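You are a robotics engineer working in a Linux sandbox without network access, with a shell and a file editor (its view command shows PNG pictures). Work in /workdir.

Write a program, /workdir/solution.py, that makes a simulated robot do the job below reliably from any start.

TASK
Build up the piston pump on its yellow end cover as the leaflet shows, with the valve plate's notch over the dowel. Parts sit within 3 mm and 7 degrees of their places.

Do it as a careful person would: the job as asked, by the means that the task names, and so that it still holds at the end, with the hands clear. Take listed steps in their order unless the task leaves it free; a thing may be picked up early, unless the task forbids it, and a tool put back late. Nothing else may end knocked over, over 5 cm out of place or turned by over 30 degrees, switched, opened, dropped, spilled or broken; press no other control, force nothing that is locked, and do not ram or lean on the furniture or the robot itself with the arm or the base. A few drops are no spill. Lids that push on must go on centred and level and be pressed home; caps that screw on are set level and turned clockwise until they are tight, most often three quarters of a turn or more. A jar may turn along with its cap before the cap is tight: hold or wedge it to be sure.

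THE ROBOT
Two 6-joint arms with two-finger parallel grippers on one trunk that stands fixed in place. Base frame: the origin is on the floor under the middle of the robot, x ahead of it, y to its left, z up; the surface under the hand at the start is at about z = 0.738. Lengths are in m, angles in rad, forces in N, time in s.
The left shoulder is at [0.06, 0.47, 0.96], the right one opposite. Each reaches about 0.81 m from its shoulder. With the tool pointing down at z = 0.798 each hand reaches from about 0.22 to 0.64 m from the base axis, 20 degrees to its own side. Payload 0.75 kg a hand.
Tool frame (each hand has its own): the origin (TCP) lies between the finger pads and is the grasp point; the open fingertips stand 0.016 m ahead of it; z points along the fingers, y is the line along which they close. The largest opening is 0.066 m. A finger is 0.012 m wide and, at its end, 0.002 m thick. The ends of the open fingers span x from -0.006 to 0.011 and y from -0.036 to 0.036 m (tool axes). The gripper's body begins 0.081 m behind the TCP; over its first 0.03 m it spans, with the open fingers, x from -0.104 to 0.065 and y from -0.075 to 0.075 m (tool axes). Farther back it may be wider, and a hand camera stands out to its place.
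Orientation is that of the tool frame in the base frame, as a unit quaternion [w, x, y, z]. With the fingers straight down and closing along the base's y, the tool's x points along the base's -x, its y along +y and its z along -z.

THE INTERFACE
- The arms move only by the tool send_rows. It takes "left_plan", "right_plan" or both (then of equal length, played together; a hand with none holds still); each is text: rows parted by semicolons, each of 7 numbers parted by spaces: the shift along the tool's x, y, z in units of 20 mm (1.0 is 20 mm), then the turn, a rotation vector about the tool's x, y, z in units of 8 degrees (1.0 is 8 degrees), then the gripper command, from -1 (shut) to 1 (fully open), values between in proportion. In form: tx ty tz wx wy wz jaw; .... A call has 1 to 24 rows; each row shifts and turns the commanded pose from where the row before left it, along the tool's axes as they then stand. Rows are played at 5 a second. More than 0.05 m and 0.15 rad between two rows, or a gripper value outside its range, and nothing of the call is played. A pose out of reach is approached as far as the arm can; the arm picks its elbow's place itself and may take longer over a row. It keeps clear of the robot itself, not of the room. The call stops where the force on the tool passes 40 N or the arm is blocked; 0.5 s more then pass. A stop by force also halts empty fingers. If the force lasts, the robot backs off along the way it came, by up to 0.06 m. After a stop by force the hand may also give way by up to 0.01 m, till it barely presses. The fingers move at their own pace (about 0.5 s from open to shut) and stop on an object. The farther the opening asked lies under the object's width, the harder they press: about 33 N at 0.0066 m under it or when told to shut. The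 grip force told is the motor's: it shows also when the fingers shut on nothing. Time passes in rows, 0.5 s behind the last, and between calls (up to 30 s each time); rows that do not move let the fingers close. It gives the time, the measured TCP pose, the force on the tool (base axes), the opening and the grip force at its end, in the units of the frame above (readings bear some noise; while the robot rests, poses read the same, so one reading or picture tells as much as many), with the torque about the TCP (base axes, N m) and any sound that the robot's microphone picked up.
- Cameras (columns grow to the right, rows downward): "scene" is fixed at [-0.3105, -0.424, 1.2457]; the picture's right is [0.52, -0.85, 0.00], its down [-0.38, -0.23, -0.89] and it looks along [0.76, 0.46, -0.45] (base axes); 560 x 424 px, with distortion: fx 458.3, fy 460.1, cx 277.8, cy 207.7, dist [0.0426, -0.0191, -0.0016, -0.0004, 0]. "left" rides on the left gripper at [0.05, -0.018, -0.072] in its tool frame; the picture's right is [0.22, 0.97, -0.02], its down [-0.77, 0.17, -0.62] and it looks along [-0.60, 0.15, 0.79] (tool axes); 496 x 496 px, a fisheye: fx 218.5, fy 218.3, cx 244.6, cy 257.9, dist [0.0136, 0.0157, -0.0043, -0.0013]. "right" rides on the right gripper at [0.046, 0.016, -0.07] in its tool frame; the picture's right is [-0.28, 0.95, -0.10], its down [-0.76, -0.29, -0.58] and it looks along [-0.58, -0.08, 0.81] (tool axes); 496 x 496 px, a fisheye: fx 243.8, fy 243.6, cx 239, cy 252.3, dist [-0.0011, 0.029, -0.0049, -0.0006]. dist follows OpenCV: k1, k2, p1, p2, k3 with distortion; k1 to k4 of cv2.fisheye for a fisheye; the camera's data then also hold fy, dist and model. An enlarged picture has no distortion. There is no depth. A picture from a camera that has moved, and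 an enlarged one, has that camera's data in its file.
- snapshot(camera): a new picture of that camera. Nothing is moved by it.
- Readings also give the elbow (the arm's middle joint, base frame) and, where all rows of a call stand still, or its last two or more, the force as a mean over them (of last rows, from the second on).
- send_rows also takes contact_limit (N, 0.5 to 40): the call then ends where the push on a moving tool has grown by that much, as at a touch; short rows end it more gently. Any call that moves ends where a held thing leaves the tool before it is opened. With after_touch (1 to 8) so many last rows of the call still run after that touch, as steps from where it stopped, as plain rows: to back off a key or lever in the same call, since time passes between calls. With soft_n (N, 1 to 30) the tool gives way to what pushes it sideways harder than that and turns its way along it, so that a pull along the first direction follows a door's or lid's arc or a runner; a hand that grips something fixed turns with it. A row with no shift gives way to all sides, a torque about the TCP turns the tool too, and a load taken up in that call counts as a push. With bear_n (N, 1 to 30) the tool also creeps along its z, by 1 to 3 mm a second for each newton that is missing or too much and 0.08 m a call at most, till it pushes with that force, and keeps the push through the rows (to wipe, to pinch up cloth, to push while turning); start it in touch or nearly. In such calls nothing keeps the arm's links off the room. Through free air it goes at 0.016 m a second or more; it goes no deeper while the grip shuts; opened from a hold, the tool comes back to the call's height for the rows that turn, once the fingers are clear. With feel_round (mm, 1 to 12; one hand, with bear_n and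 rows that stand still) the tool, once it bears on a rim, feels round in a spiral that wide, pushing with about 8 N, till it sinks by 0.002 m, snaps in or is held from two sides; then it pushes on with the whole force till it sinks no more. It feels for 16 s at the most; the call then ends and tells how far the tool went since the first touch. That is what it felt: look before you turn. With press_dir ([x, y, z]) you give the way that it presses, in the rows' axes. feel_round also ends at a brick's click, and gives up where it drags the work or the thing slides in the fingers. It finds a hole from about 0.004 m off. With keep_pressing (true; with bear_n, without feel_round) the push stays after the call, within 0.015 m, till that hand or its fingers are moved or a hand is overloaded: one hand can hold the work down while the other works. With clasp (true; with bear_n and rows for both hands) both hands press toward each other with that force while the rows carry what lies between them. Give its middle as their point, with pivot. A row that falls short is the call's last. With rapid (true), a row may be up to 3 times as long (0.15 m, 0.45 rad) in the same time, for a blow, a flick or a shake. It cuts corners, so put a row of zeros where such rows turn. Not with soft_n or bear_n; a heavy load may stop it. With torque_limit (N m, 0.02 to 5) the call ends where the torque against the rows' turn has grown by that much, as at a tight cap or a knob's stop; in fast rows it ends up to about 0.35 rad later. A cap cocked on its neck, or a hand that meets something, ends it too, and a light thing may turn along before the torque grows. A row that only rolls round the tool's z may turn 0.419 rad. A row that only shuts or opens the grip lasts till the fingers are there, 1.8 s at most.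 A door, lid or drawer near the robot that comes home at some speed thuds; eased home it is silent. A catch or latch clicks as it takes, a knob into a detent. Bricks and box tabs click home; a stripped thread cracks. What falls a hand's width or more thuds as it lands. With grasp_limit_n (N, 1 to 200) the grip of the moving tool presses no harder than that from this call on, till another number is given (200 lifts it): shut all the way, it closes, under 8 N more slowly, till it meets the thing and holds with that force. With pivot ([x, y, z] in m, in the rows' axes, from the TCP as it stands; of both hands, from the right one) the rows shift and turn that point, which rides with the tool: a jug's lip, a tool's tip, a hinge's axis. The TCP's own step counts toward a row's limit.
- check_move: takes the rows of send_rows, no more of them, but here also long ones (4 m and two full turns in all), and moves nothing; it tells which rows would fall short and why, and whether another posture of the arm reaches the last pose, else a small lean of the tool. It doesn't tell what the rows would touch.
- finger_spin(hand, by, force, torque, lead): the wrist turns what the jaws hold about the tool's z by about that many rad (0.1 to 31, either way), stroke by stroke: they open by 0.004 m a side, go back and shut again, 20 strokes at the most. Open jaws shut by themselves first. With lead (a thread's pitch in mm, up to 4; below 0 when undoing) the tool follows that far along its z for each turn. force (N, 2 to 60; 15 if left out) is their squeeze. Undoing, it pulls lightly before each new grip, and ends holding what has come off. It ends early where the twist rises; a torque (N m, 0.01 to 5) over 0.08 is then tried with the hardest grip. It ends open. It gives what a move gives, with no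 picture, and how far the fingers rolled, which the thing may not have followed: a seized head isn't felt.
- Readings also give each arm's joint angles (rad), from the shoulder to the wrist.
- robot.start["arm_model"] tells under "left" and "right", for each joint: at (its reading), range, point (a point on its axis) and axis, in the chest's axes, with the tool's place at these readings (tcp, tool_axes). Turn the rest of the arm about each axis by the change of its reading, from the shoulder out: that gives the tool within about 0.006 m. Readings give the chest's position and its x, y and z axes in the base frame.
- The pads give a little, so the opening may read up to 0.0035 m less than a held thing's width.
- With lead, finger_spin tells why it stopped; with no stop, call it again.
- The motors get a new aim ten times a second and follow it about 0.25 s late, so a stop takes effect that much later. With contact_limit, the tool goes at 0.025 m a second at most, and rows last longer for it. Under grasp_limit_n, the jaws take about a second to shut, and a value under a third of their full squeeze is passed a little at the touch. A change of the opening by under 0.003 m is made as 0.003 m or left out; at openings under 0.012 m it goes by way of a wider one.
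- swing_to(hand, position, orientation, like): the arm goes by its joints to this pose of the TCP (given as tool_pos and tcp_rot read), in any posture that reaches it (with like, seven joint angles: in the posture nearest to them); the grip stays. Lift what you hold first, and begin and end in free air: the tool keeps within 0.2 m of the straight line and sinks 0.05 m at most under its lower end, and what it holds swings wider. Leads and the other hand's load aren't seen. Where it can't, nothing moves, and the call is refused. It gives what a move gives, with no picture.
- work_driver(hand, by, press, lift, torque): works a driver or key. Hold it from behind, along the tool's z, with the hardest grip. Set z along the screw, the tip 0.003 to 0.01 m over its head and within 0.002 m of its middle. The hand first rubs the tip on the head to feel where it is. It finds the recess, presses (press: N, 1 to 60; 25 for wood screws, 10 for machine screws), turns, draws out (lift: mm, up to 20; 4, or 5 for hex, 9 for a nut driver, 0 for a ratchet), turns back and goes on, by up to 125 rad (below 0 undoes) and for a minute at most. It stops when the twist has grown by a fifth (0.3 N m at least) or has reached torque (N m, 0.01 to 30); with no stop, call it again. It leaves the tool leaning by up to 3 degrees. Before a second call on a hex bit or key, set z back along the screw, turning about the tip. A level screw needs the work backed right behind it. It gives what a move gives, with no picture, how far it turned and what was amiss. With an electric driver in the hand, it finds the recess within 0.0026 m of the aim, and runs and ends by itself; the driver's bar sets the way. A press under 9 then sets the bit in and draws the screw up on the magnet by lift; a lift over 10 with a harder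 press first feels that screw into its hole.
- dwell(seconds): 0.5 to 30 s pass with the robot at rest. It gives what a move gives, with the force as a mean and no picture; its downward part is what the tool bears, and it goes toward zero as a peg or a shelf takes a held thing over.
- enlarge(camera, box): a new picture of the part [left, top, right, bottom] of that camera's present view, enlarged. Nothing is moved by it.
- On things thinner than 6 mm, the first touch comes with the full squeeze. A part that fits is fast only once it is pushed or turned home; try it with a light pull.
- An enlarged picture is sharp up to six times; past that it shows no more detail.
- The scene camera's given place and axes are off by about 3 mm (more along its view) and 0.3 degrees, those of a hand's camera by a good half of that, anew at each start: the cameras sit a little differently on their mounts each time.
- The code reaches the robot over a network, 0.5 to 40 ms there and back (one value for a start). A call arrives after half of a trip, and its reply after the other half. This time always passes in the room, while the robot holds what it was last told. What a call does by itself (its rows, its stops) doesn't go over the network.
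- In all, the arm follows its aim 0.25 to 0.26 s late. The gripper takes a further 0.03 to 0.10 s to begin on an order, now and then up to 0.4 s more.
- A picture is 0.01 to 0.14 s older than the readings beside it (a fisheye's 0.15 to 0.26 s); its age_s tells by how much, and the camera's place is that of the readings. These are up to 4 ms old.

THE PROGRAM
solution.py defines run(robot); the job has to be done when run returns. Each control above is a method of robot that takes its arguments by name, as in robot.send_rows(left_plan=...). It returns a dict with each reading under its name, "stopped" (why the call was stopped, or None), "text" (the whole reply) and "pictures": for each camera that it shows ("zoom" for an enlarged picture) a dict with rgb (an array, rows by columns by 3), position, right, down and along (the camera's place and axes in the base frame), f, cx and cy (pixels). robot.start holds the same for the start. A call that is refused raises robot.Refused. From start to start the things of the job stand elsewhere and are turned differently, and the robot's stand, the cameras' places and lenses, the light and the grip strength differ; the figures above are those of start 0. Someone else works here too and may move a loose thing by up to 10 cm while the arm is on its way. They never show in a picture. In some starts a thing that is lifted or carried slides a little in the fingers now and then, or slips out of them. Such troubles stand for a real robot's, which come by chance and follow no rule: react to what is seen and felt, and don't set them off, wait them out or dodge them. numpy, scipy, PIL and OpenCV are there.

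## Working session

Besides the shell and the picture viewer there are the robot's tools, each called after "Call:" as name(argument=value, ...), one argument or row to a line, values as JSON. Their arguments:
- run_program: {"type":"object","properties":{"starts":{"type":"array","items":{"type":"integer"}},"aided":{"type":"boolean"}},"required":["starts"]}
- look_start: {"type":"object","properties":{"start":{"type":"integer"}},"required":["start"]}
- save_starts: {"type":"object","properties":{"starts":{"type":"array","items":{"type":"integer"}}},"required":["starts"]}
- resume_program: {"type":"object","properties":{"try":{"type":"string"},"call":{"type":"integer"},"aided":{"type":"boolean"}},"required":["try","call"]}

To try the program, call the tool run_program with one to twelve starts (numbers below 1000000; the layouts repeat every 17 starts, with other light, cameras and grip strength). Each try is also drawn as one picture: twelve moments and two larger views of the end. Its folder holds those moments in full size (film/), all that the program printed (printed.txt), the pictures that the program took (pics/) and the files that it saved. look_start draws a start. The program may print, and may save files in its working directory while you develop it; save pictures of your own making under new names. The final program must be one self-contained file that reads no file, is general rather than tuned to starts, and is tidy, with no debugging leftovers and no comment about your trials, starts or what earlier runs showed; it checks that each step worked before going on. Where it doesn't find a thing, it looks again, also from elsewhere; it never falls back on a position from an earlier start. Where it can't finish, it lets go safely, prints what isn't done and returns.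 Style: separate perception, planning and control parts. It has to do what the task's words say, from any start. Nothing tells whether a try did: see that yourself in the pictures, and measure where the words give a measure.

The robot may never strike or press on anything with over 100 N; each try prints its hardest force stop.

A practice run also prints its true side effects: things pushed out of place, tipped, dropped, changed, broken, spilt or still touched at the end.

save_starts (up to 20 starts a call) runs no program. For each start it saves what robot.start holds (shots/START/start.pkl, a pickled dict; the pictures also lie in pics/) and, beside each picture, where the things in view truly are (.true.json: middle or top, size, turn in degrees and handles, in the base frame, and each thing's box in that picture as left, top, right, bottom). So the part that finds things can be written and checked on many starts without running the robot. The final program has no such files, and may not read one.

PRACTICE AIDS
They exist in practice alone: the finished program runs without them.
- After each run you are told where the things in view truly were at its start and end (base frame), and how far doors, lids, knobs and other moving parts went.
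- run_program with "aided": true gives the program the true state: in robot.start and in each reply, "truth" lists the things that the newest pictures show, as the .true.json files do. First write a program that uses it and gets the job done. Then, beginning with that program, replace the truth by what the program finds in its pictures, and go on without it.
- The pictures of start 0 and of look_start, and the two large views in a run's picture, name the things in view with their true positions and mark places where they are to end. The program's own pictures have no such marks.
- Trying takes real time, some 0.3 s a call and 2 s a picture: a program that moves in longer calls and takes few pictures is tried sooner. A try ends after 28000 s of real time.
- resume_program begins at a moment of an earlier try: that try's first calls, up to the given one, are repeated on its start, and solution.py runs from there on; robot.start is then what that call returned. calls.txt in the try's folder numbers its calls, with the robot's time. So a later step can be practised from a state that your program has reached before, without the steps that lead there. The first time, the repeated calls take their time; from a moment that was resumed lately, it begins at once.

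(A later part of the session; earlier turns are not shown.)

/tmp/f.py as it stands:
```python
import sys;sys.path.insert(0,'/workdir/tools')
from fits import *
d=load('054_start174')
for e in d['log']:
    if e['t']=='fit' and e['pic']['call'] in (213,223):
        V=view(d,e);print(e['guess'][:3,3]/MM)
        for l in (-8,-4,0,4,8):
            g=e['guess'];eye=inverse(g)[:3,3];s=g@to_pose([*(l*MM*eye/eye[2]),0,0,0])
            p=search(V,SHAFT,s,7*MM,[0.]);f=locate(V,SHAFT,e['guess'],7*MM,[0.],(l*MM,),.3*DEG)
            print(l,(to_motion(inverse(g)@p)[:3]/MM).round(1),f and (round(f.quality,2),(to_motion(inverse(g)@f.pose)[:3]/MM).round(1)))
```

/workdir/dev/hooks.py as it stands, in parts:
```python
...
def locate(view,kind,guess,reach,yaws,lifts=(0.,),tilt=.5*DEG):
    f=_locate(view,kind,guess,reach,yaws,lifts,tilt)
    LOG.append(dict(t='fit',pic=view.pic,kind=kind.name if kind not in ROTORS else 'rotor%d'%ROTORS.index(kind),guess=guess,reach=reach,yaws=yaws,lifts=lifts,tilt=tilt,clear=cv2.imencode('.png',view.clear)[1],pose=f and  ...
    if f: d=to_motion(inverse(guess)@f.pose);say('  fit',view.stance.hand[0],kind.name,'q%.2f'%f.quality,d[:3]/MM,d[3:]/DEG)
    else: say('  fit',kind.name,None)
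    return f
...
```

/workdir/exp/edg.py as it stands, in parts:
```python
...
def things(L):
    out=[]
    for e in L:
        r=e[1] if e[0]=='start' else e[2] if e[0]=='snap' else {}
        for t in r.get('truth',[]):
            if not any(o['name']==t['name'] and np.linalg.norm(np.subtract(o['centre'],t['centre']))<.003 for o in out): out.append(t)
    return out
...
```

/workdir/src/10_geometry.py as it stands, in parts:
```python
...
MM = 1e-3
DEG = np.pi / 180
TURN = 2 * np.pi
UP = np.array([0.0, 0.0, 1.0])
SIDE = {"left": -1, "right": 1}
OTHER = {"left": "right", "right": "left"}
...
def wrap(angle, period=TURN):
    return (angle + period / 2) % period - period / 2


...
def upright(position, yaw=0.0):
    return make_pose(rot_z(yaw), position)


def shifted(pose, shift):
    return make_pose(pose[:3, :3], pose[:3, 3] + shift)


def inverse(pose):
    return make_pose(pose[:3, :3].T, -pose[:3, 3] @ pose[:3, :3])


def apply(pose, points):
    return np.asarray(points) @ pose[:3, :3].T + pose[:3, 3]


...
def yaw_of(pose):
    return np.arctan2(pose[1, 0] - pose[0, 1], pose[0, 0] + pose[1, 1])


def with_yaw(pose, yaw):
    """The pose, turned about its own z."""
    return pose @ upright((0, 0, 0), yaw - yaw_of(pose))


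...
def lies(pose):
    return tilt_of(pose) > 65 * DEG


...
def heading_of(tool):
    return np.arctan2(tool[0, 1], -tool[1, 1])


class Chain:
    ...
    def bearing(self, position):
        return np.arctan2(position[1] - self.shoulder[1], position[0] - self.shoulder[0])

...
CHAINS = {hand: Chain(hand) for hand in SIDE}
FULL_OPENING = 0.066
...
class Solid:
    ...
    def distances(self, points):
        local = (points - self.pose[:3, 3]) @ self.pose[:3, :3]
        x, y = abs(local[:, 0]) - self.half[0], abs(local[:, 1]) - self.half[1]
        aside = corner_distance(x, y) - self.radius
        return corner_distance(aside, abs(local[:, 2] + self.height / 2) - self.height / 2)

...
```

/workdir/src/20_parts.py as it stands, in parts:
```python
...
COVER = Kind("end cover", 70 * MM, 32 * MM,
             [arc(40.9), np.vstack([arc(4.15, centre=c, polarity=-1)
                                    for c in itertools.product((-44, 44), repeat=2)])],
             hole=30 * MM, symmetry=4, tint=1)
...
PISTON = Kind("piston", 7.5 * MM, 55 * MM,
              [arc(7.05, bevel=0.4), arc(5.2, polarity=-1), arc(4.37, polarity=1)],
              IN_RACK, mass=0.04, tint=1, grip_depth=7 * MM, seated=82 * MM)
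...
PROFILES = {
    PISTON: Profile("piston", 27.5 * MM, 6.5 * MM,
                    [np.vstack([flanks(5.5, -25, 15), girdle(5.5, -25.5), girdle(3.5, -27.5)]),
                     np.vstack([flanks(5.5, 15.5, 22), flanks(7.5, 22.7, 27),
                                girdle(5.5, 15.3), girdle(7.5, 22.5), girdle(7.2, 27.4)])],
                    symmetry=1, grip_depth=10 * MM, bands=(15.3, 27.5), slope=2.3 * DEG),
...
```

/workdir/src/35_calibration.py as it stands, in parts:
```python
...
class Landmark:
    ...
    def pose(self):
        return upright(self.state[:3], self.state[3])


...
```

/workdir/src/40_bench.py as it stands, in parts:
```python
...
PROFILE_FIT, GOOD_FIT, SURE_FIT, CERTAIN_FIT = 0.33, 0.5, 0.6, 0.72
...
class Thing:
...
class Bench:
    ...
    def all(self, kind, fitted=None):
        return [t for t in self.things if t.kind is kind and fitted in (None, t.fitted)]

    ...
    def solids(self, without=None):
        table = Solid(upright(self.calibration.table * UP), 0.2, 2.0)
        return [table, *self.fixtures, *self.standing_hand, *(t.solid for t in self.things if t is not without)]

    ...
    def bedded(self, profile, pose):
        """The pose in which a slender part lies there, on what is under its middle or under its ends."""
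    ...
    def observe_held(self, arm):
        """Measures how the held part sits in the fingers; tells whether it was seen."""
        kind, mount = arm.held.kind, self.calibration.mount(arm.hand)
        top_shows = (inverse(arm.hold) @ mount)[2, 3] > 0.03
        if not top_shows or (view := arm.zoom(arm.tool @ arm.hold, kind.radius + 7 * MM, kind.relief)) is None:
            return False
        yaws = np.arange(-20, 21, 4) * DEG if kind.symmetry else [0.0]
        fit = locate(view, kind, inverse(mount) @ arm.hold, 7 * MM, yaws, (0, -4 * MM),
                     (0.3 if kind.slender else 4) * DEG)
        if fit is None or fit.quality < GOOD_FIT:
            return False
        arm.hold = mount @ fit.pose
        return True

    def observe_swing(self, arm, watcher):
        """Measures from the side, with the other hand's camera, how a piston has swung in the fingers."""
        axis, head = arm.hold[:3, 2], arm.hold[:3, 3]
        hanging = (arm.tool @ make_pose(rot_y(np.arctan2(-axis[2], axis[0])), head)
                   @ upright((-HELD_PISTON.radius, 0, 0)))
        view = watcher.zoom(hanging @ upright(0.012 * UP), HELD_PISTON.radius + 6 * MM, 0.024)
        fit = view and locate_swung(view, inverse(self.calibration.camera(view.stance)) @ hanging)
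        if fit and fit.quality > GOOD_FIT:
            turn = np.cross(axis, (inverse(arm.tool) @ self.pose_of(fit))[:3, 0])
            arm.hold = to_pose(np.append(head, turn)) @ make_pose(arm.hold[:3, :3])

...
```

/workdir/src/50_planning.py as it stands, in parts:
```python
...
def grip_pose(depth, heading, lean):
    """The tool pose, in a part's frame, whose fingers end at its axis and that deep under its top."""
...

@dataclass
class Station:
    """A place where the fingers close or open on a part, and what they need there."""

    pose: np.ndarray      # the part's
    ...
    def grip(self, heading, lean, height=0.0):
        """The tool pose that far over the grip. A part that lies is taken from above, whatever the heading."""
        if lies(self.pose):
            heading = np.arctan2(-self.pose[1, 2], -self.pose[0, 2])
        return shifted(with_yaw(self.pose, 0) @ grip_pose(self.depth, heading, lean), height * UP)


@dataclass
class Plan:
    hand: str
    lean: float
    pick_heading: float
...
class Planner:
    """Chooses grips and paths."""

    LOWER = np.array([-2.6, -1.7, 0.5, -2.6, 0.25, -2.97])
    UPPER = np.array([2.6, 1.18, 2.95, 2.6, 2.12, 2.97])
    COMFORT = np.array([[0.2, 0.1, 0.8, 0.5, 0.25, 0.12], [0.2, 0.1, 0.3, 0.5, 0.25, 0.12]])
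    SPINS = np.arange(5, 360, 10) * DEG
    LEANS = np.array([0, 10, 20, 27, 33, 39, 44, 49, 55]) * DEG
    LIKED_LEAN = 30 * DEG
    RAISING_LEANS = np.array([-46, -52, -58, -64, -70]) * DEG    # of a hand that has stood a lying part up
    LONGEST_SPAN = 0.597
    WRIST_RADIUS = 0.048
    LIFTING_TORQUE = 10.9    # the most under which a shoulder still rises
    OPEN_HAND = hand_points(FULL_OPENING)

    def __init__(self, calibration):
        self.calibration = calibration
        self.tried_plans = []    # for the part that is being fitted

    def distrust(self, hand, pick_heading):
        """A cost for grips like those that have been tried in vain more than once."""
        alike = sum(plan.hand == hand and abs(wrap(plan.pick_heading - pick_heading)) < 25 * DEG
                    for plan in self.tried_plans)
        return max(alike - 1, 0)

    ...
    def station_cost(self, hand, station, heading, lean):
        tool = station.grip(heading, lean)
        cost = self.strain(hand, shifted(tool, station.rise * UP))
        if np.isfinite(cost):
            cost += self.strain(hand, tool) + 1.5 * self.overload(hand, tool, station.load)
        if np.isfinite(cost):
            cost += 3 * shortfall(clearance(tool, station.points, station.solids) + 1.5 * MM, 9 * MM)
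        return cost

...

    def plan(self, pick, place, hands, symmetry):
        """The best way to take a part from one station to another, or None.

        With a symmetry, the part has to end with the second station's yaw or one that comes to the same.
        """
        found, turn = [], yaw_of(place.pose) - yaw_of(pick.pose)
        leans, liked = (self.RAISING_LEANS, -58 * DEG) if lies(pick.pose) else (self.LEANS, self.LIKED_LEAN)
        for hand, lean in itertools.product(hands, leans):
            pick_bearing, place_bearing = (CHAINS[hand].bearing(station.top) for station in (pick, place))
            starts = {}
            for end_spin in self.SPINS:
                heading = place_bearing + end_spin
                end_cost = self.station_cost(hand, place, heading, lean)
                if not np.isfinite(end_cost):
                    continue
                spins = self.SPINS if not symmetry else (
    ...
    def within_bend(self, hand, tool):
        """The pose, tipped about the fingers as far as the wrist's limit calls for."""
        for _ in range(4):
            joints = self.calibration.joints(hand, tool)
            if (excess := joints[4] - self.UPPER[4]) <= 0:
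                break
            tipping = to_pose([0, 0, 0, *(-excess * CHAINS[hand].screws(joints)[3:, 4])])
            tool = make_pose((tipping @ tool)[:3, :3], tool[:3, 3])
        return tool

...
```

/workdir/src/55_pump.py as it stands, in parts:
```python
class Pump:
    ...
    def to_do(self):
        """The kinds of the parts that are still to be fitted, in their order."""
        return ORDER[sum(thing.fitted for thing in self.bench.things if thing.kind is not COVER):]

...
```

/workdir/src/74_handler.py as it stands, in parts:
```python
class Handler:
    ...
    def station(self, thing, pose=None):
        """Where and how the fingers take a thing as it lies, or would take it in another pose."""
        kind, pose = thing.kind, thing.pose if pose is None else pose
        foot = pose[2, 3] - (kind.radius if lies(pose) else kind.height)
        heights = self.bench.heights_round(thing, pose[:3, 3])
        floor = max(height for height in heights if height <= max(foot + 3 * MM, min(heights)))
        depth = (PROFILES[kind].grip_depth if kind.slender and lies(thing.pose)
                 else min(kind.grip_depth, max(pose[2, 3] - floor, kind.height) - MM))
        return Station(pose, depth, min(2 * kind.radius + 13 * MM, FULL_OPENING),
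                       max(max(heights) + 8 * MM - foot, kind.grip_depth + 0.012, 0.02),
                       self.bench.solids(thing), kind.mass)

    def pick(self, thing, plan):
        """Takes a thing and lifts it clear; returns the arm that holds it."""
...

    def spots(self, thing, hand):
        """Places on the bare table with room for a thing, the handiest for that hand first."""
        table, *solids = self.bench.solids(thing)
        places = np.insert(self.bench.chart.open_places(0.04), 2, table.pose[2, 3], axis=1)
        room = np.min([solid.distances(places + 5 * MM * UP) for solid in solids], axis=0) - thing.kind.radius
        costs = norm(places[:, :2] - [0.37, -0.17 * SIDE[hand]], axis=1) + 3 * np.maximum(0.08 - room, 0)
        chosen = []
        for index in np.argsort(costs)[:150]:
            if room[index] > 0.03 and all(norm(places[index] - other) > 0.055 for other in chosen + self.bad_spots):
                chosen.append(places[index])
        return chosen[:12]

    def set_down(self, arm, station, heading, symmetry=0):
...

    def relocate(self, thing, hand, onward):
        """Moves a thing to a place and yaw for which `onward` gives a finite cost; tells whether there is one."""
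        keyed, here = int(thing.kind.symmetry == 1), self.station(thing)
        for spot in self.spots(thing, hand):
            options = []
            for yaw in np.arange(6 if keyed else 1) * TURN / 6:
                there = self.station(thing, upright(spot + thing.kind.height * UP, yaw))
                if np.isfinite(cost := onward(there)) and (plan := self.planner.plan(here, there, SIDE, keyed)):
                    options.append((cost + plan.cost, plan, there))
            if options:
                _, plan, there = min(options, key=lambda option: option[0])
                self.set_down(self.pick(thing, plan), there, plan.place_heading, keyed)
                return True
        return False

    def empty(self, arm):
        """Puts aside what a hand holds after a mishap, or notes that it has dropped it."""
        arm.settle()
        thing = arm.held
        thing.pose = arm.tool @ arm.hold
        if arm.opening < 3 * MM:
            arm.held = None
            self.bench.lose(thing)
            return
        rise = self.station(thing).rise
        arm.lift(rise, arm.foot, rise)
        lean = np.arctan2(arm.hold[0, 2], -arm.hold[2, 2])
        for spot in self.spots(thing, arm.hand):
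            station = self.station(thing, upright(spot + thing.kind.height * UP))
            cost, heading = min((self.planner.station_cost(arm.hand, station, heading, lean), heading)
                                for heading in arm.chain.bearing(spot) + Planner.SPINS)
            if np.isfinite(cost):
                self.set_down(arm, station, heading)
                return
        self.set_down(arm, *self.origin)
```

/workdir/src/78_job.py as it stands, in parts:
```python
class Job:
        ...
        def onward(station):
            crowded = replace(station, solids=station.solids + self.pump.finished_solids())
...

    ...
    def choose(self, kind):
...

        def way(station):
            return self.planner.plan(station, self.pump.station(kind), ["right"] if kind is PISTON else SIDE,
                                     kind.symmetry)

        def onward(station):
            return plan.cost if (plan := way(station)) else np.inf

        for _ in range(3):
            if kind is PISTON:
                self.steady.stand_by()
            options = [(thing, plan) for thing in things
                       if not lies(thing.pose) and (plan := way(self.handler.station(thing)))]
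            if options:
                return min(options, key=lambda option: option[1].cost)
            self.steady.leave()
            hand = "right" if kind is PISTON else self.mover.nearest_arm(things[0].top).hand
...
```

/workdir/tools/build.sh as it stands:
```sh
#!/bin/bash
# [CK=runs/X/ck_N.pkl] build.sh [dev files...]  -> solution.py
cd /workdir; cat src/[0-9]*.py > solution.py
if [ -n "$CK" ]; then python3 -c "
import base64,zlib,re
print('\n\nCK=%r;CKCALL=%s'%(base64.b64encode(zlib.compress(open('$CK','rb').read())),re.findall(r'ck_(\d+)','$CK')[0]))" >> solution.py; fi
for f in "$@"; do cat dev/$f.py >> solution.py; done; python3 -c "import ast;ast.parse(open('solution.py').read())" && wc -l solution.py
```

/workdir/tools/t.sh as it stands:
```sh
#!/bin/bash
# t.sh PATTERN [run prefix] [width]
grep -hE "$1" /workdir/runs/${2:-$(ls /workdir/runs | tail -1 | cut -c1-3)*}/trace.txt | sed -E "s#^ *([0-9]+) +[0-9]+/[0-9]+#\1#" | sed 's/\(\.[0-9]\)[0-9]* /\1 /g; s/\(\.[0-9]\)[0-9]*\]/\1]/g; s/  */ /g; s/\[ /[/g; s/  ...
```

```bash
cd /workdir; cat > /tmp/ed.py <<'E'
from tools.sub import *
cut('40_bench.py','        fit = locate(view, kind, inverse(mount) @ arm.hold, 7 * MM','    def observe_swing','''        for slides in np.array([(0, -4), (-8, -12), (4, -16)]) * MM:
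            fit = locate(view, kind, inverse(mount) @ arm.hold, 7 * MM, yaws, slides,
                         (0.3 if kind.slender else 4) * DEG)
            if fit and fit.quality > GOOD_FIT:
                arm.hold = mount @ fit.pose
                return True
        return False

''')
p='50_planning.py'
cut(p,'        """The tool pose that far over the grip. A part that lies','\n\n@dataclass\nclass Plan','''        """The tool pose that far over the grip.

        The lean is reckoned from the part's axis. A part that lies is taken along it, whatever the heading.
        """
        if not lies(self.pose):
            return shifted(with_yaw(self.pose, 0) @ grip_pose(self.depth, heading, lean), height * UP)
        axis, way = self.pose[:3, 2], np.sign(lean)
        tool = grip_pose(6.5 * MM, np.arctan2(way * axis[1], way * axis[0]), lean - way * TURN / 4)
        return shifted(tool, self.top - (self.depth - 6 * MM) * axis + height * UP)
''')
cut(p,'    def plan(self, pick','        for hand, lean in itertools.product(hands, leans)','''    def leans(self, pick, place):
        """The leans from a part's axis that serve at both stations, each with a cost."""
        if not lies(pick.pose):
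            return [(lean, 5 * (lean - self.LIKED_LEAN)**2) for lean in self.LEANS]
        return [(lean + way * TURN / 4, 5 * (lean - self.LIKED_LEAN)**2)
                for lean in self.LEANS for way in ((-1, 1) if lies(place.pose) else (-1,))]

    def plan(self, pick, place, hands, symmetry):
        """The best way to take a part from one station to another, or None.

        With a symmetry, the part has to end with the second station's yaw or one that comes to the same.
        """
        found, turn = [], yaw_of(place.pose) - yaw_of(pick.pose)
''')
cut(p,'        for hand, lean in itertools.product(hands, leans)','                    if np.isfinite(cost):\n                        found.append','''        for hand, (lean, lean_cost) in itertools.product(hands, self.leans(pick, place)):
            pick_bearing, place_bearing = (CHAINS[hand].bearing(station.top) for station in (pick, place))
            starts = {}
            for end_spin in self.spins(hand, place, lean):
                heading = place_bearing + end_spin
                end_cost = self.station_cost(hand, place, heading, lean)
                if not np.isfinite(end_cost):
                    continue
                spins = self.spins(hand, pick, lean) if not symmetry else (
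                    heading - turn - pick_bearing + np.arange(symmetry) * TURN / symmetry) % TURN
                for spin in spins:
                    if spin not in starts:
                        starts[spin] = (self.station_cost(hand, pick, pick_bearing + spin, lean)
                                        + self.distrust(hand, pick_bearing + spin))
                    cost = (starts[spin] + end_cost + lean_cost + 0.15 * abs(spin - end_spin)
                            + 0.1 * abs(wrap(end_spin)))
''')
sub(p,'''    def plan(self, pick''','''    def spins(self, hand, station, lean):
        """The headings that a hand can choose from at a station, reckoned from the arm's bearing."""
        if lies(station.pose):
            return [(heading_of(station.grip(0, lean)) - CHAINS[hand].bearing(station.top)) % TURN]
        return self.SPINS

    def plan(self, pick''')
cut(p,'    RAISING_LEANS','    LONGEST_SPAN','')
p='74_handler.py'
sub(p,'''    def spots(self, thing, hand):
        """Places on the bare table with room for a thing, the handiest for that hand first."""''','''    def spots(self, thing, side):
        """Places on the bare table with room for a thing, from that side of the robot (or its middle) outward."""''')
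sub(p,'[0.37, -0.17 * SIDE[hand]]','[0.37, -0.17 * side]')
sub(p,'self.spots(thing, arm.hand)','self.spots(thing, SIDE[arm.hand])')
cut(p,'    def relocate','    def empty','''    def _best_move(self, thing, spots, poses_at, onward):
        """The plan and the station for the first spot that has a pose with a finite `onward` cost, or None."""
        here = self.station(thing)
        for spot in spots:
            options = []
            for there in (self.station(thing, pose) for pose in poses_at(spot)):
                plan = self.planner.plan(here, there, SIDE, int(thing.kind.keyed))
                if plan and np.isfinite(cost := onward(there)):
                    options.append((cost + plan.cost, plan, there))
            if options:
                return min(options, key=lambda option: option[0])[1:]
        return None

    def next_move(self, thing, hand, onward):
        """A move to where `onward` gives a finite cost, or else one that leads up to it, or None.

        A part that lies may have to be laid down another way round before it can be stood up.
        """
        kind, yaws = thing.kind, np.arange(6) * TURN / 6
        spots = [spot for side in (SIDE[hand], 0, -SIDE[hand]) for spot in self.spots(thing, side)[:7]]

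        def standing(spot):
            return [upright(spot + kind.height * UP, yaw) for yaw in (yaws if kind.keyed else yaws[:1])]

        def lying(spot):
            profile = PROFILES[kind]
            return [self.bench.bedded(profile, upright(spot, yaw)) @ profile.to_part for yaw in yaws]

        def raising(station):
            middle = station.top - kind.height / 2 * station.pose[:3, 2]
            there = self.station(thing, upright([*middle[:2], self.bench.calibration.table + kind.height]))
            plan = self.planner.plan(station, there, SIDE, 0)
            return plan.cost if plan else np.inf

        move = self._best_move(thing, spots, standing, onward)
        if move is None and kind.slender and lies(thing.pose):
            move = (self._best_move(thing, spots, standing, lambda station: 0.0)
                    or self._best_move(thing, spots, lying, raising))
        return move

    def relocate(self, thing, hand, onward):
        """Makes a thing's next move toward a place for that hand; tells whether there is one."""
        if move := self.next_move(thing, hand, onward):
            plan, there = move
            self.planner.tried_plans.append(plan)
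            self.set_down(self.pick(thing, plan), there, plan.place_heading, int(thing.kind.keyed))
        return move is not None

''')
E
python3 /tmp/ed.py; sed -n '/^class Kind/,/^class Profile/p' src/20_parts.py; cat tools/ck.py; sed -n '/^def yaw_of/,/^def with_yaw/p' src/10_geometry.py; cat src/70_scout.py; sed -n '/def open_places/,$p' src/38_chart.py | head -12
```

```text
class Kind:
    """A kind of part. Its frame lies in the middle of its top face, with z up."""

    name: str
    radius: float
    height: float
    curves: list              # groups of edge samples, all of which show on the real thing
    berth: float = 0.0        # how far a pedestal raises it over the board, or the rack lets it sink
    hole: float = 0.0
    mass: float = 0.0
    symmetry: int = 0         # number of equal turns; 0 for a plain round part
    tint: int = 0             # 1 if it is more red than blue, -1 if more blue than red
    grip_depth: float = 0.0   # how far under the top the fingers end
    seated: float = 0.0       # height of its top over the cover's face in the finished pump

    def __post_init__(self):
        self.edges = np.vstack(self.curves)
        self.relief = (abs(self.edges[:, 7]) - self.edges[:, 2]).max()
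        self.groups = np.repeat(np.arange(len(self.curves)), [len(c) for c in self.curves])
        self.wide = self.radius > 0.02
        self.slender = self.height > 4 * self.radius

    def edges_from(self, eye):
        """The edge samples as they show from a point in the part's frame."""
        edges = self.edges.copy()
        outward = np.cross(edges[:, 3:6], UP)
        facing = ((eye - edges[:, :3]) * outward).sum(1) * edges[:, 7] > 0
        edges[facing, 2] -= abs(edges[facing, 7])
        return edges


@dataclass(eq=False)
class Profile(Kind):
from tools.lib import *
import tools.lib as _l
class _U(pickle.Unpickler):
    def persistent_load(s,n): return getattr(_l,n,None)
def ck(run,call=None):
    fs=sorted(glob.glob(f'/workdir/runs/{run}/ck_*.pkl'),key=lambda f:int(f.split('_')[-1][:-4]))
    return _U(open(fs[-1] if call is None else fs[0] if call==0 else f'/workdir/runs/{run}/ck_{call}.pkl','rb')).load()
def yaw_of(pose):
    return np.arctan2(pose[1, 0] - pose[0, 1], pose[0, 0] + pose[1, 1])


def with_yaw(pose, yaw):


# ------------------------------------------------------------------------------------------------
# The job
# ------------------------------------------------------------------------------------------------

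class Scout:
    """Carries the hands' cameras over the bench to find things."""

    FIRST_ROUND = [(0.37, 0.12), (0.36, 0.35), (0.58, 0.37), (0.57, 0.14)]
    SECOND_ROUND = [(0.28, 0.23), (0.47, 0.25), (0.47, 0.48), (0.68, 0.27), (0.6, 0.03), (0.3, 0.03), (0.28, 0.45)]

    def __init__(self, bench, mover):
        self.bench, self.mover, self.calibration = bench, mover, bench.calibration

    def sight_cover(self, arm, guess, reach):
        """A view and a good fit of the cover, as seen by a hand that may be some degrees off."""
        view = self.bench.view(arm, COVER, guess, reach)
        fit = view and locate(view, COVER, inverse(self.calibration.camera(view.stance)) @ guess, reach,
                              all_yaws(COVER, 4 * DEG), (-0.014, 0.0, 0.014), 4 * DEG)
        return (view, fit) if fit and fit.quality > GOOD_FIT else (None, None)

    def find_cover(self):
        for place in ((0.43, 0.02), (0.43, -0.04), (0.38, 0.2), (0.38, -0.2), (0.52, 0.12), (0.52, -0.12)):
            arm = self.mover.nearest_arm(place)
            self.mover.look_from(arm, place, 0.33, lean=22 * DEG)
            plane = upright([*arm.camera[:2, 3], self.calibration.table + COVER.height])
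            for _, pose in candidates(arm.snapshot(), COVER, inverse(arm.camera) @ plane, 0.25, 4):
                _, fit = self.sight_cover(arm, arm.camera @ pose, 0.015)
                if fit:
                    cover = Thing(COVER, self.bench.pose_of(fit), COVER.height, fitted=True)
                    self.bench.record(cover, fit, stays=0.06)
                    return cover
        raise Hopeless("the end cover is nowhere to be seen")

    def calibrate(self, cover):
        """Looks at the cover from several sides with each hand, and finds its dowel."""
        dowel = []
        for arm in self.mover.arms.values():
            seen = 0
            for height, spin, lean in ((0.3, 0.3, 35), (0.25, 1.3, 15), (0.23, 2.6, 5),
                                       (0.23, 0.9, 40), (0.2, 0.3, 30)):
                self.mover.look_from(arm, cover.top, height if seen else 0.3, spin, lean * DEG)
                reach = 0.025 if seen else 0.06
                view, fit = self.sight_cover(arm, cover.pose, reach)
                if fit:
                    self.bench.record(cover, fit, stays=reach)
                    dowel.append(dowel_scores(view, fit.pose))
                    seen += 1
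            if seen < 3:
                raise Failed("the end cover cannot be made out")
        cover.pose = cover.pose @ upright((0, 0, 0), np.nanmedian(dowel, axis=0).argmax() * TURN / 4)

    def check_cover(self):
        """Looks whether the pump still stands in its place, and finds it again if not."""
        cover, *parts = [thing for thing in self.bench.things if thing.fitted]
        for arm in reversed(self.mover.arms.values()):
            self.mover.look_from(arm, cover.top, 0.27)
            if self.bench.observe(arm, cover):
                return
        found = self.find_cover().pose
        turn = wrap(yaw_of(found) - yaw_of(cover.pose), TURN / 4)
        self.bench.carry([cover, *parts], cover.pose, with_yaw(found, yaw_of(cover.pose) + turn))
        if not parts:
            self.calibrate(cover)

    def missing(self):
        return [kind for kind in MOST_DISTINCT_FIRST if self.bench.lacks(kind)]

    def survey(self):
        """Finds the cover if need be, and the fixtures and all loose parts anew."""
        bench = self.bench
        if not bench.things:
            cover = self.find_cover()
            self.calibrate(cover)
            bench.things.append(cover)
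        bench.chart = Chart()
        for place in self.both_sides(self.FIRST_ROUND[::-1], "right"):
            self.mover.look_from(self.mover.nearest_arm(place), place, 0.31, lean=20 * DEG)
            bench.survey(self.mover.nearest_arm(place))
        bench.things = [thing for thing in bench.things if thing.fitted]
        bench.fixtures = bench.chart.fixtures(self.calibration.table, bench.things[0].solid)
        self.search()

    @staticmethod
    def both_sides(places, first):
        return [(x, -y * SIDE[hand]) for hand in (first, OTHER[first]) for x, y in places]

    def comb(self, places, height, least_match=LIKELY_MATCH):
        """Looks down from one place after the other for as long as a part is missing."""
        for place in places:
            if self.missing():
                self.mover.look_from(self.mover.nearest_arm(place), place, height, lean=10 * DEG)
                self.bench.scan(self.mover.nearest_arm(place), self.missing(), least_match)

    def search(self):
        """Looks for the missing parts, first where they were lost and then all over the bench."""
        for kind, place in self.bench.last_seen.items():
            if self.bench.lacks(kind):
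                outward = direction(self.mover.nearest_arm(place).chain.bearing(place))
                self.comb([place + step * outward for step in (-0.03, -0.13, 0.08)], 0.26 + kind.height / 2)
        self.comb(self.both_sides(self.FIRST_ROUND, "left"), 0.3)
        self.comb([fixture.pose[:3, 3] for fixture in self.bench.fixtures[1::-1]], 0.35, FAINT_MATCH)
        self.comb(self.both_sides(self.SECOND_ROUND, "left"), 0.28, FAINT_MATCH)
        self.comb(self.both_sides(np.add(self.FIRST_ROUND, 0.05), "right"), 0.36, FAINT_MATCH)
    def open_places(self, room):
        """Places on a coarse grid with at least that much bare table all round."""
        distance = cv2.distanceTransform((self.cover < 0).astype(np.uint8), cv2.DIST_L2, 5) * self.STEP
        return self.places[::5, ::5][distance[::5, ::5] > room]
```

```bash
cd /workdir; cat > /tmp/ed.py <<'E'
from tools.sub import *
sub('20_parts.py','''        self.wide = self.radius > 0.02
''','''        self.keyed = self.symmetry == 1
        self.wide = self.radius > 0.02
''')
sub('78_job.py','for _ in range(3):','for _ in range(4):')
E
python3 /tmp/ed.py; tools/build.sh; cat > tools/cov.py <<'E'
from tools.ck import *
import collections
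def prep(j):
    for h,a in j.mover.arms.items(): a.partner=j.mover.arms[OTHER[h]]
    j.bench.standing_hand=[];j.planner.tried_plans=[];return j
def solve(j,t,hand):
    kind=t.kind;seq=''
    way=lambda st:j.planner.plan(st,j.pump.station(kind),['right'] if kind is PISTON else SIDE,0)
    onward=lambda st:(p.cost if (p:=way(st)) else np.inf)
    for _ in range(4):
        if not lies(t.pose) and way(j.handler.station(t)): return seq+'.'
        m=j.handler.next_move(t,hand,onward)
        if not m: return seq+'X'
        t.pose=m[1].pose;seq+=m[0].hand[0]+('T' if lies(t.pose) else 'S')
    return seq+'?'
if __name__=='__main__':
    rng=np.random.default_rng(1);run=sys.argv[1];call=int(sys.argv[2])
    j=prep(ck(run,call));b=j.bench;kind=j.pump.to_do()[0];P=PROFILES[kind];c=b.all(COVER)[0]
    for n in range(int(sys.argv[3])):
        while True:
            pos=np.array([rng.uniform(.3,.62),rng.uniform(-.35,.03),0]);yaw=rng.uniform(-np.pi,np.pi)
            pose=b.bedded(P,upright(pos,yaw));pts=apply(pose,[(x*P.radius,0,0) for x in np.linspace(-1,1,9)])
            if abs(pose[2,0])<.1 and min(s.distances(pts).min() for s in b.solids()[1:])>5*MM: break
        t=Thing(kind,pose@P.to_part);b.things.append(t);t0=time.time()
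        print('%.2f %.2f %4.0f z%.0f'%(*pos[:2],yaw/DEG,(pose[2,3]-b.calibration.table)/MM),solve(j,t,'right'),'%.0fs'%(time.time()-t0),end=' | ',flush=True);b.things.remove(t)
E
python3 - <<'E'
from tools.cov import *
j=prep(ck('054_start182',int(sorted(int(f.split('_')[-1][:-4]) for f in glob.glob('runs/054_start182/ck_*'))[12])))
t=[t for t in j.bench.things if lies(t.pose)][0];t0=time.time();print(solve(j,t,'right'),t.top,time.time()-t0)
E
ls runs/054_start182 | grep ck_ | paste -sd' '; grep CHECKP runs/054_start184/trace.txt | head -9 | awk '{print $1,$5}' | paste -sd' '
```

```text
2703 solution.py
rTrS. [ 0.37 -0.16  0.8 ] 18.09986114501953
ck_1050.pkl ck_1181.pkl ck_1281.pkl ck_1298.pkl ck_1316.pkl ck_1327.pkl ck_1344.pkl ck_1354.pkl ck_137.pkl ck_1373.pkl ck_1383.pkl ck_1402.pkl ck_1412.pkl ck_1429.pkl ck_1439.pkl ck_1458.pkl ck_1468.pkl ck_1486.pkl ck_177.pkl ck_226.pkl ck_285.pkl ck_335.pkl ck_388.pkl ck_413.pkl ck_418.pkl ck_470.pkl ck_560.pkl ck_589.pkl ck_639.pkl ck_797.pkl ck_904.pkl
145 valve 145 valve 187 drive 253 cylinder 308 spring 360 ball 412 retainer 461 piston 555 piston
```

```bash
cd /workdir; cat > /tmp/ed.py <<'E'
from tools.sub import *
sub('50_planning.py','''            pick_bearing, place_bearing = (''','''            if lies(pick.pose) and not np.isfinite(self.station_cost(hand, pick, 0, lean)):
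                continue
            pick_bearing, place_bearing = (''')
E
python3 /tmp/ed.py; tools/build.sh; (python3 tools/cov.py 054_start184 555 40 > /tmp/c1.txt &  python3 tools/cov.py 054_start184 187 30 > /tmp/c2.txt; wait); cat /tmp/c1.txt; echo; echo; cat /tmp/c2.txt
```

```text
2705 solution.py
0.46 0.01 -128 z39 X 1s | 0.60 -0.23  -28 z6 rTrS. 2s | 0.56 -0.19   18 z6 rTrS. 2s | 0.31 -0.06   14 z6 rTrS. 2s | 0.41 -0.05  -71 z6 X 4s | 0.45 -0.30  -35 z37 rS. 1s | 0.37 -0.25   90 z6 rS. 1s | 0.39 -0.17  173 z6 rS. 1s | 0.61 -0.07   15 z6 X 1s | 0.47 -0.31   44 z37 rS. 1s | 0.31 -0.15  -15 z6 rS. 1s | 0.32 -0.11  127 z6 rS. 1s | 0.49 -0.25  122 z37 rS. 1s | 0.46 -0.16   91 z6 rTrS. 2s | 0.35 -0.04   66 z6 lS. 1s | 0.55 -0.28  109 z6 rTrS. 2s | 0.58 -0.02  -10 z6 X 1s | 0.39 -0.35   52 z6 X 3s | 0.53 -0.03  -79 z39 rS. 1s | 0.37 -0.11  110 z6 rS. 1s | 0.61 -0.29   -6 z6 rTrS. 2s | 0.59 -0.19   32 z6 X 1s | 0.31 -0.09  151 z6 rTrS. 3s | 0.56 -0.01   58 z6 X 1s | 0.38 -0.06 -104 z6 rS. 1s | 0.57 -0.33  117 z6 rS. 1s | 0.35 -0.21  -66 z6 rTrS. 3s | 0.30 -0.25  -28 z6 X 3s | 0.33 -0.11  -43 z6 rS. 1s | 0.53 -0.10  -25 z39 X 2s | 0.58 -0.11  112 z6 X 1s | 0.41 -0.14 -109 z6 X 4s | 0.62 -0.26  -88 z6 rS. 1s | 0.43 -0.10  -16 z39 rTrS. 2s | 0.61 -0.06  105 z6 X 1s | 0.46 -0.27 -132 z37 rS. 1s | 0.61 -0.20  -74 z6 X 1s | 0.57 -0.30   84 z6 rS. 1s | 0.36 -0.20  -97 z6 rTrS. 2s | 0.57 -0.20  171 z6 rTrS. 2s | 

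0.46 0.01 -128 z40 X 1s | 0.60 -0.23  -28 z7 rTrS. 2s | 0.31 -0.06   14 z7 X 3s | 0.45 -0.30  -35 z38 rS. 1s | 0.37 -0.25   90 z7 rS. 1s | 0.39 -0.17  173 z7 rS. 1s | 0.61 -0.07   15 z7 rTrS. 2s | 0.47 -0.31   44 z38 rS. 1s | 0.31 -0.15  -15 z7 X 3s | 0.49 -0.25  122 z38 rS. 1s | 0.46 -0.16   91 z39 rS. 1s | 0.53 -0.03  -79 z40 rS. 1s | 0.37 -0.11  110 z7 X 3s | 0.61 -0.29   -6 z7 rS. 1s | 0.59 -0.19   32 z7 X 1s | 0.38 -0.06 -104 z7 rS. 1s | 0.57 -0.33  117 z7 rS. 1s | 0.30 -0.25  -28 z7 X 3s | 0.58 -0.11  112 z7 X 1s | 0.62 -0.26  -88 z7 rS. 1s | 0.43 -0.10  -16 z40 rS. 1s | 0.61 -0.06  105 z7 X 1s | 0.46 -0.27 -132 z38 rS. 1s | 0.55 -0.15 -126 z7 X 2s | 0.61 -0.20  -74 z7 X 1s | 0.57 -0.30   84 z7 rS. 1s | 0.36 -0.20  -97 z7 rS. 1s | 0.57 -0.20  171 z7 rS. 1s | 0.50 -0.09    8 z40 rS. 1s | 0.36 0.03   93 z12 lS. 1s | 
```

```bash
cd /workdir; C=$(grep CHECKP runs/054_start184/trace.txt | grep piston | tail -1 | awk '{print $1}'); C2=$(grep CHECKP runs/054_start179/trace.txt | grep piston | tail -1 | awk '{print $1}'); cat > tools/cov.sh <<E
cd /workdir; (python3 tools/cov.py 054_start184 $C 60 > /tmp/c1.txt &  python3 tools/cov.py 054_start179 $C2 60 > /tmp/c2.txt; wait); python3 tools/cov.py 054_start184 187 30 > /tmp/c3.txt; for i in 1 2 3; do tr '|' '\n' < /tmp/c\$i.txt | grep -E "X|\?" | paste -sd'|'; echo; done
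E
bash tools/cov.sh; cat > /tmp/ed.py <<'E'
from tools.sub import *
sub('50_planning.py','for lean in self.LEANS for way in ((-1, 1) if lies(place.pose) else (-1,))]','for lean in (*-self.LEANS[1:4], *self.LEANS) for way in (-1, 1)]')
E
python3 /tmp/ed.py; tools/build.sh; bash tools/cov.sh
```

```text
0.46 0.01 -128 z39 X 1s | 0.41 -0.05  -71 z6 X 4s | 0.61 -0.07   15 z6 X 1s | 0.58 -0.02  -10 z6 X 1s | 0.39 -0.35   52 z6 X 3s | 0.59 -0.19   32 z6 X 1s | 0.56 -0.01   58 z6 X 1s | 0.53 -0.10  -25 z39 X 2s | 0.58 -0.11  112 z6 X 1s | 0.61 -0.06  105 z6 X 1s | 0.61 -0.20  -74 z6 X 1s | 0.50 -0.09    8 z39 X 2s | 0.42 -0.05   38 z39 X 2s | 0.58 -0.07   37 z6 X 1s 

0.46 0.01 -128 z39 X 1s | 0.61 -0.07   15 z6 X 1s | 0.55 -0.12  150 z6 X 2s | 0.58 -0.02  -10 z6 X 1s | 0.56 -0.01   58 z6 X 1s | 0.58 -0.11  112 z6 X 1s | 0.43 -0.10  -16 z39 X 3s | 0.61 -0.06  105 z6 X 1s | 0.54 -0.12  150 z6 X 2s | 0.46 -0.27 -132 z6 X 2s | 0.61 -0.20  -74 z6 X 1s | 0.50 -0.09    8 z39 X 2s | 0.58 -0.07   37 z6 X 1s | 0.39 -0.05  -90 z6 X 4s | 0.31 -0.28   63 z6 X 3s 

0.46 0.01 -128 z40 X 1s | 0.31 -0.06   14 z7 X 3s | 0.31 -0.15  -15 z7 X 3s | 0.37 -0.11  110 z7 X 4s | 0.59 -0.19   32 z7 X 1s | 0.30 -0.25  -28 z7 X 3s | 0.58 -0.11  112 z7 X 1s | 0.61 -0.06  105 z7 X 1s | 0.55 -0.15 -126 z7 X 2s | 0.61 -0.20  -74 z7 X 1s 

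2705 solution.py
0.46 0.01 -128 z39 X 2s | 0.41 -0.05  -71 z6 X 7s | 0.61 -0.07   15 z6 X 2s | 0.58 -0.02  -10 z6 X 1s | 0.39 -0.35   52 z6 X 4s | 0.56 -0.01   58 z6 X 2s | 0.53 -0.10  -25 z39 X 3s | 0.58 -0.11  112 z6 X 1s | 0.61 -0.06  105 z6 X 1s | 0.61 -0.20  -74 z6 X 1s | 0.50 -0.09    8 z39 X 3s | 0.42 -0.05   38 z39 X 3s | 0.58 -0.07   37 z6 X 1s 

0.46 0.01 -128 z39 X 2s | 0.61 -0.07   15 z6 X 2s | 0.55 -0.12  150 z6 X 3s | 0.58 -0.02  -10 z6 X 1s | 0.56 -0.01   58 z6 X 2s | 0.58 -0.11  112 z6 X 1s | 0.43 -0.10  -16 z39 X 5s | 0.61 -0.06  105 z6 X 1s | 0.54 -0.12  150 z6 X 3s | 0.46 -0.27 -132 z6 X 3s | 0.61 -0.20  -74 z6 X 1s | 0.50 -0.09    8 z39 X 3s | 0.58 -0.07   37 z6 X 1s | 0.39 -0.05  -90 z6 X 7s | 0.31 -0.28   63 z6 X 4s 

 0.31 -0.06   14 z7 X 5s | 0.31 -0.15  -15 z7 X 5s | 0.37 -0.11  110 z7 X 6s | 0.30 -0.25  -28 z7 X 5s | 0.58 -0.11  112 z7 X 1s | 0.61 -0.06  105 z7 X 1s | 0.55 -0.15 -126 z7 X 3s | 0.61 -0.20  -74 z7 X 1s 
```

```bash
cd /workdir; cat > /tmp/ed.py <<'E'
from tools.sub import *
sub('50_planning.py','for lean in (*-self.LEANS[1:4], *self.LEANS) for way in (-1, 1)]','for lean in self.LEANS for way in ((-1, 1) if lies(place.pose) else (-1,))]')
sub('74_handler.py','''        depth = (PROFILES[kind].grip_depth if kind.slender and lies(thing.pose)
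                 else min(kind.grip_depth, max(pose[2, 3] - floor, kind.height) - MM))
        return Station(pose, depth, min(2 * kind.radius + 13 * MM, FULL_OPENING),''','''        depth, play = min(kind.grip_depth, max(pose[2, 3] - floor, kind.height) - MM), 13 * MM
        if kind.slender and lies(thing.pose):
            depth, play = PROFILES[kind].grip_depth, 7 * MM
        return Station(pose, depth, min(2 * kind.radius + play, FULL_OPENING),''')
E
python3 /tmp/ed.py; grep -E "CHECKP" runs/054_start182/trace.txt | sed -n 14,19p; CK=runs/054_start182/ck_1281.pkl tools/build.sh hooks resume
```

```text
 797  894/1412 CHECKPOINT ck piston
 904  999/1784 CHECKPOINT ck piston
1050 1144/2214 CHECKPOINT ck piston
1181 1274/2636 CHECKPOINT ck piston
1281 1373/2952 CHECKPOINT ck piston
1298 1404/3025 CHECKPOINT rk piston
2816 solution.py
```

Call:
resume_program(
  try="054_start182",
  call=1281,
)

```text
start 182: the program ran to its end; ended at 1741 s after 269 calls; force stops 0; side effects: none; picture: runs/055_start182/film.png
truly, at the start (base frame, m): valve plate middle [0.494, 0.344, 0.768], turned 134.0 degrees; cylinder barrel middle [0.351, -0.022, 0.768], turned 12.0 degrees; barrel spring middle [0.581, 0.144, 0.761], turned 172.0 degrees; ball guide middle [0.351, 0.229, 0.754], turned -80.0 degrees; retainer plate middle [0.519, 0.17, 0.767], turned 98.0 degrees; drive shaft middle [0.506, -0.372, 0.815], turned -135.0 degrees; thrust plate middle [0.507, 0.257, 0.769], turned -68.0 degrees; pump piston middle [0.342, -0.105, 0.774], turned 109.0 degrees; pump piston middle [0.401, -0.105, 0.774], turned -124.0 degrees; pump piston middle [0.453, -0.332, 0.778], turned -39.0 degrees; pump piston middle [0.383, -0.337, 0.774], turned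 -147.0 degrees; pump piston middle [0.58, -0.082, 0.774], turned 161.0 degrees; pump piston middle [0.559, -0.147, 0.774], turned 10.0 degrees; pump piston middle [0.503, -0.33, 0.778], turned -29.0 degrees; pump end cover middle [0.501, -0.009, 0.766], turned -91.0 degrees; piston block middle [0.477, -0.31, 0.761], turned -87.0 degrees
truly, at the end (base frame, m): valve plate middle [0.501, -0.009, 0.782], turned -93.0 degrees; cylinder barrel middle [0.5, -0.008, 0.808], turned 12.0 degrees; barrel spring middle [0.5, -0.009, 0.836], turned -159.0 degrees; ball guide middle [0.5, -0.008, 0.85], turned -7.0 degrees; retainer plate middle [0.5, -0.008, 0.853], turned 115.0 degrees; drive shaft middle [0.501, -0.008, 0.822], turned -111.0 degrees; thrust plate middle [0.501, -0.009, 0.866], turned -108.0 degrees; pump piston middle [0.52, -0.008, 0.833], turned -178.0 degrees; pump piston middle [0.496, -0.027, 0.833], turned -105.0 degrees; pump piston middle [0.483, 0.0, 0.833], turned -149.0 degrees; pump piston middle [0.496, 0.011, 0.833], turned 49.0 degrees; pump piston middle [0.512, -0.024, 0.833], turned 69.0 degrees; pump piston middle [0.483, -0.017, 0.833], turned -97.0 degrees; piston block middle [0.48, -0.31, 0.761], turned -86.0 degrees; parts board middle [0.554, 0.264, 0.757], turned -81.0 degrees
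```

```bash
cd /workdir; tools/t.sh "PICK|TROUBLE|REPLY|SETDOWN|LYING|HELD|LOWER|SITS|Error|END" | head -50
```

```text
1298 PICK piston [413.2 -43.0 754.2] right lean 117 head 80 -> 120 cost 3.7 real 2866 cpu 4
1306 LYING piston True [414.2 -42.6 754.1] [0.2 0.9 0.0]
1311 LYING piston True [415.6 -43.1 753.9] [0.1 0.9 0.0]
1318 LOWER 1.0 f 1.6 -> 8.5
1322 SETDOWN right piston [356.2 -136.2 754.2]
1326 HELD piston False [0. 0. 0.] [0. 0. 0.] tilt 87.9 M 0.09
1333 LOWER 0.8 f 2.2 -> 7.4
1348 PICK piston [356.3 -134.1 754.0] right lean -57 head -60 -> -60 cost 2.0 real 2931 cpu 6
1354 LYING piston True [358.6 -134.2 754.0] [-0.4 0.8 0.0]
1358 LYING piston True [357.0 -135.7 754.0] [-0.4 0.8 0.0]
1370 LOWER 0.7 f 1.7 -> 4.9
1374 SETDOWN right piston [370. -160. 801.6]
1378 HELD piston False [0. 0. 0.] [0. 0. 0.] tilt 0.4 M 0.09
1386 LOWER 1.7 f 0.9 -> 8.7
1397 PICK piston [372.8 -159.4 802.0] right lean 33 head 90 -> 61 cost 0.4 real 2985 cpu 7
1412 LOWER -0.4 f 2.7 -> 2.7
1423 HELD piston True [-0. 0. -0.] [1.8 -0.0 0.2] tilt 0.2 M 0.09
1428 HELD piston True [-0. 0. -0.] [0.0 0.0 -0.2] tilt 0.3 M 0.10
1444 LOWER 1.4 f 0.0 -> 2.7
1454 HELD piston True [-0. 0. -0.] [0.0 0. -0.0] tilt 0.5 M 0.04
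1485 SITS piston [0.5 -0.2 -1.4] 0.0
1496 PICK thrust plate [507.6 257.8 766.6] left lean 39 head 10 -> -33 cost 2.7 real 3279 cpu 9
1512 LOWER -1.7 f 2.0 -> 3.4
1516 HELD thrust plate True [0.3 0.2 0.3] [0.3 -0.1 -0.7] tilt 7.2 M 0.23
1523 HELD thrust plate True [0.9 0.8 0.7] [-0.1 0.1 -0.1] tilt 1.5 M 0.06
1529 HELD thrust plate True [-0.6 -1.5 -0.5] [0.3 -0.2 -0.8] tilt 1.7 M 0.12
1536 LOWER -2.0 f -0.8 -> -0.4
1540 LOWER 0.2 f -0.4 -> -0.2
1549 SITS thrust plate [-0.0 -0.4 0.2] -0.0
1550 END real 3349 cpu 10
```

```bash
cd /workdir && cat tools/build.sh && tools/build.sh && python3 tools/lint.py; wc -l solution.py src/*
```

```text
#!/bin/bash
# [CK=runs/X/ck_N.pkl] build.sh [dev files...]  -> solution.py
cd /workdir; cat src/[0-9]*.py > solution.py
if [ -n "$CK" ]; then python3 -c "
import base64,zlib,re
print('\n\nCK=%r;CKCALL=%s'%(base64.b64encode(zlib.compress(open('$CK','rb').read())),re.findall(r'ck_(\d+)','$CK')[0]))" >> solution.py; fi
for f in "$@"; do cat dev/$f.py >> solution.py; done; python3 -c "import ast;ast.parse(open('solution.py').read())" && wc -l solution.py
2706 solution.py
undefined top self
unused ['run']
unknown attrs {'as_matrix', 'from_matrix', 'from_quat', 'Refused', 'as_quat'}
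long []
  2706 solution.py
   241 src/10_geometry.py
   158 src/20_parts.py
   342 src/30_views.py
   114 src/35_calibration.py
    70 src/38_chart.py
   293 src/40_bench.py
   308 src/50_planning.py
    95 src/55_pump.py
   334 src/60_control.py
    45 src/65_mover.py
   105 src/70_scout.py
   127 src/72_steady.py
   192 src/74_handler.py
   140 src/76_fitter.py
   127 src/78_job.py
    15 src/90_run.py
  5412 total
```

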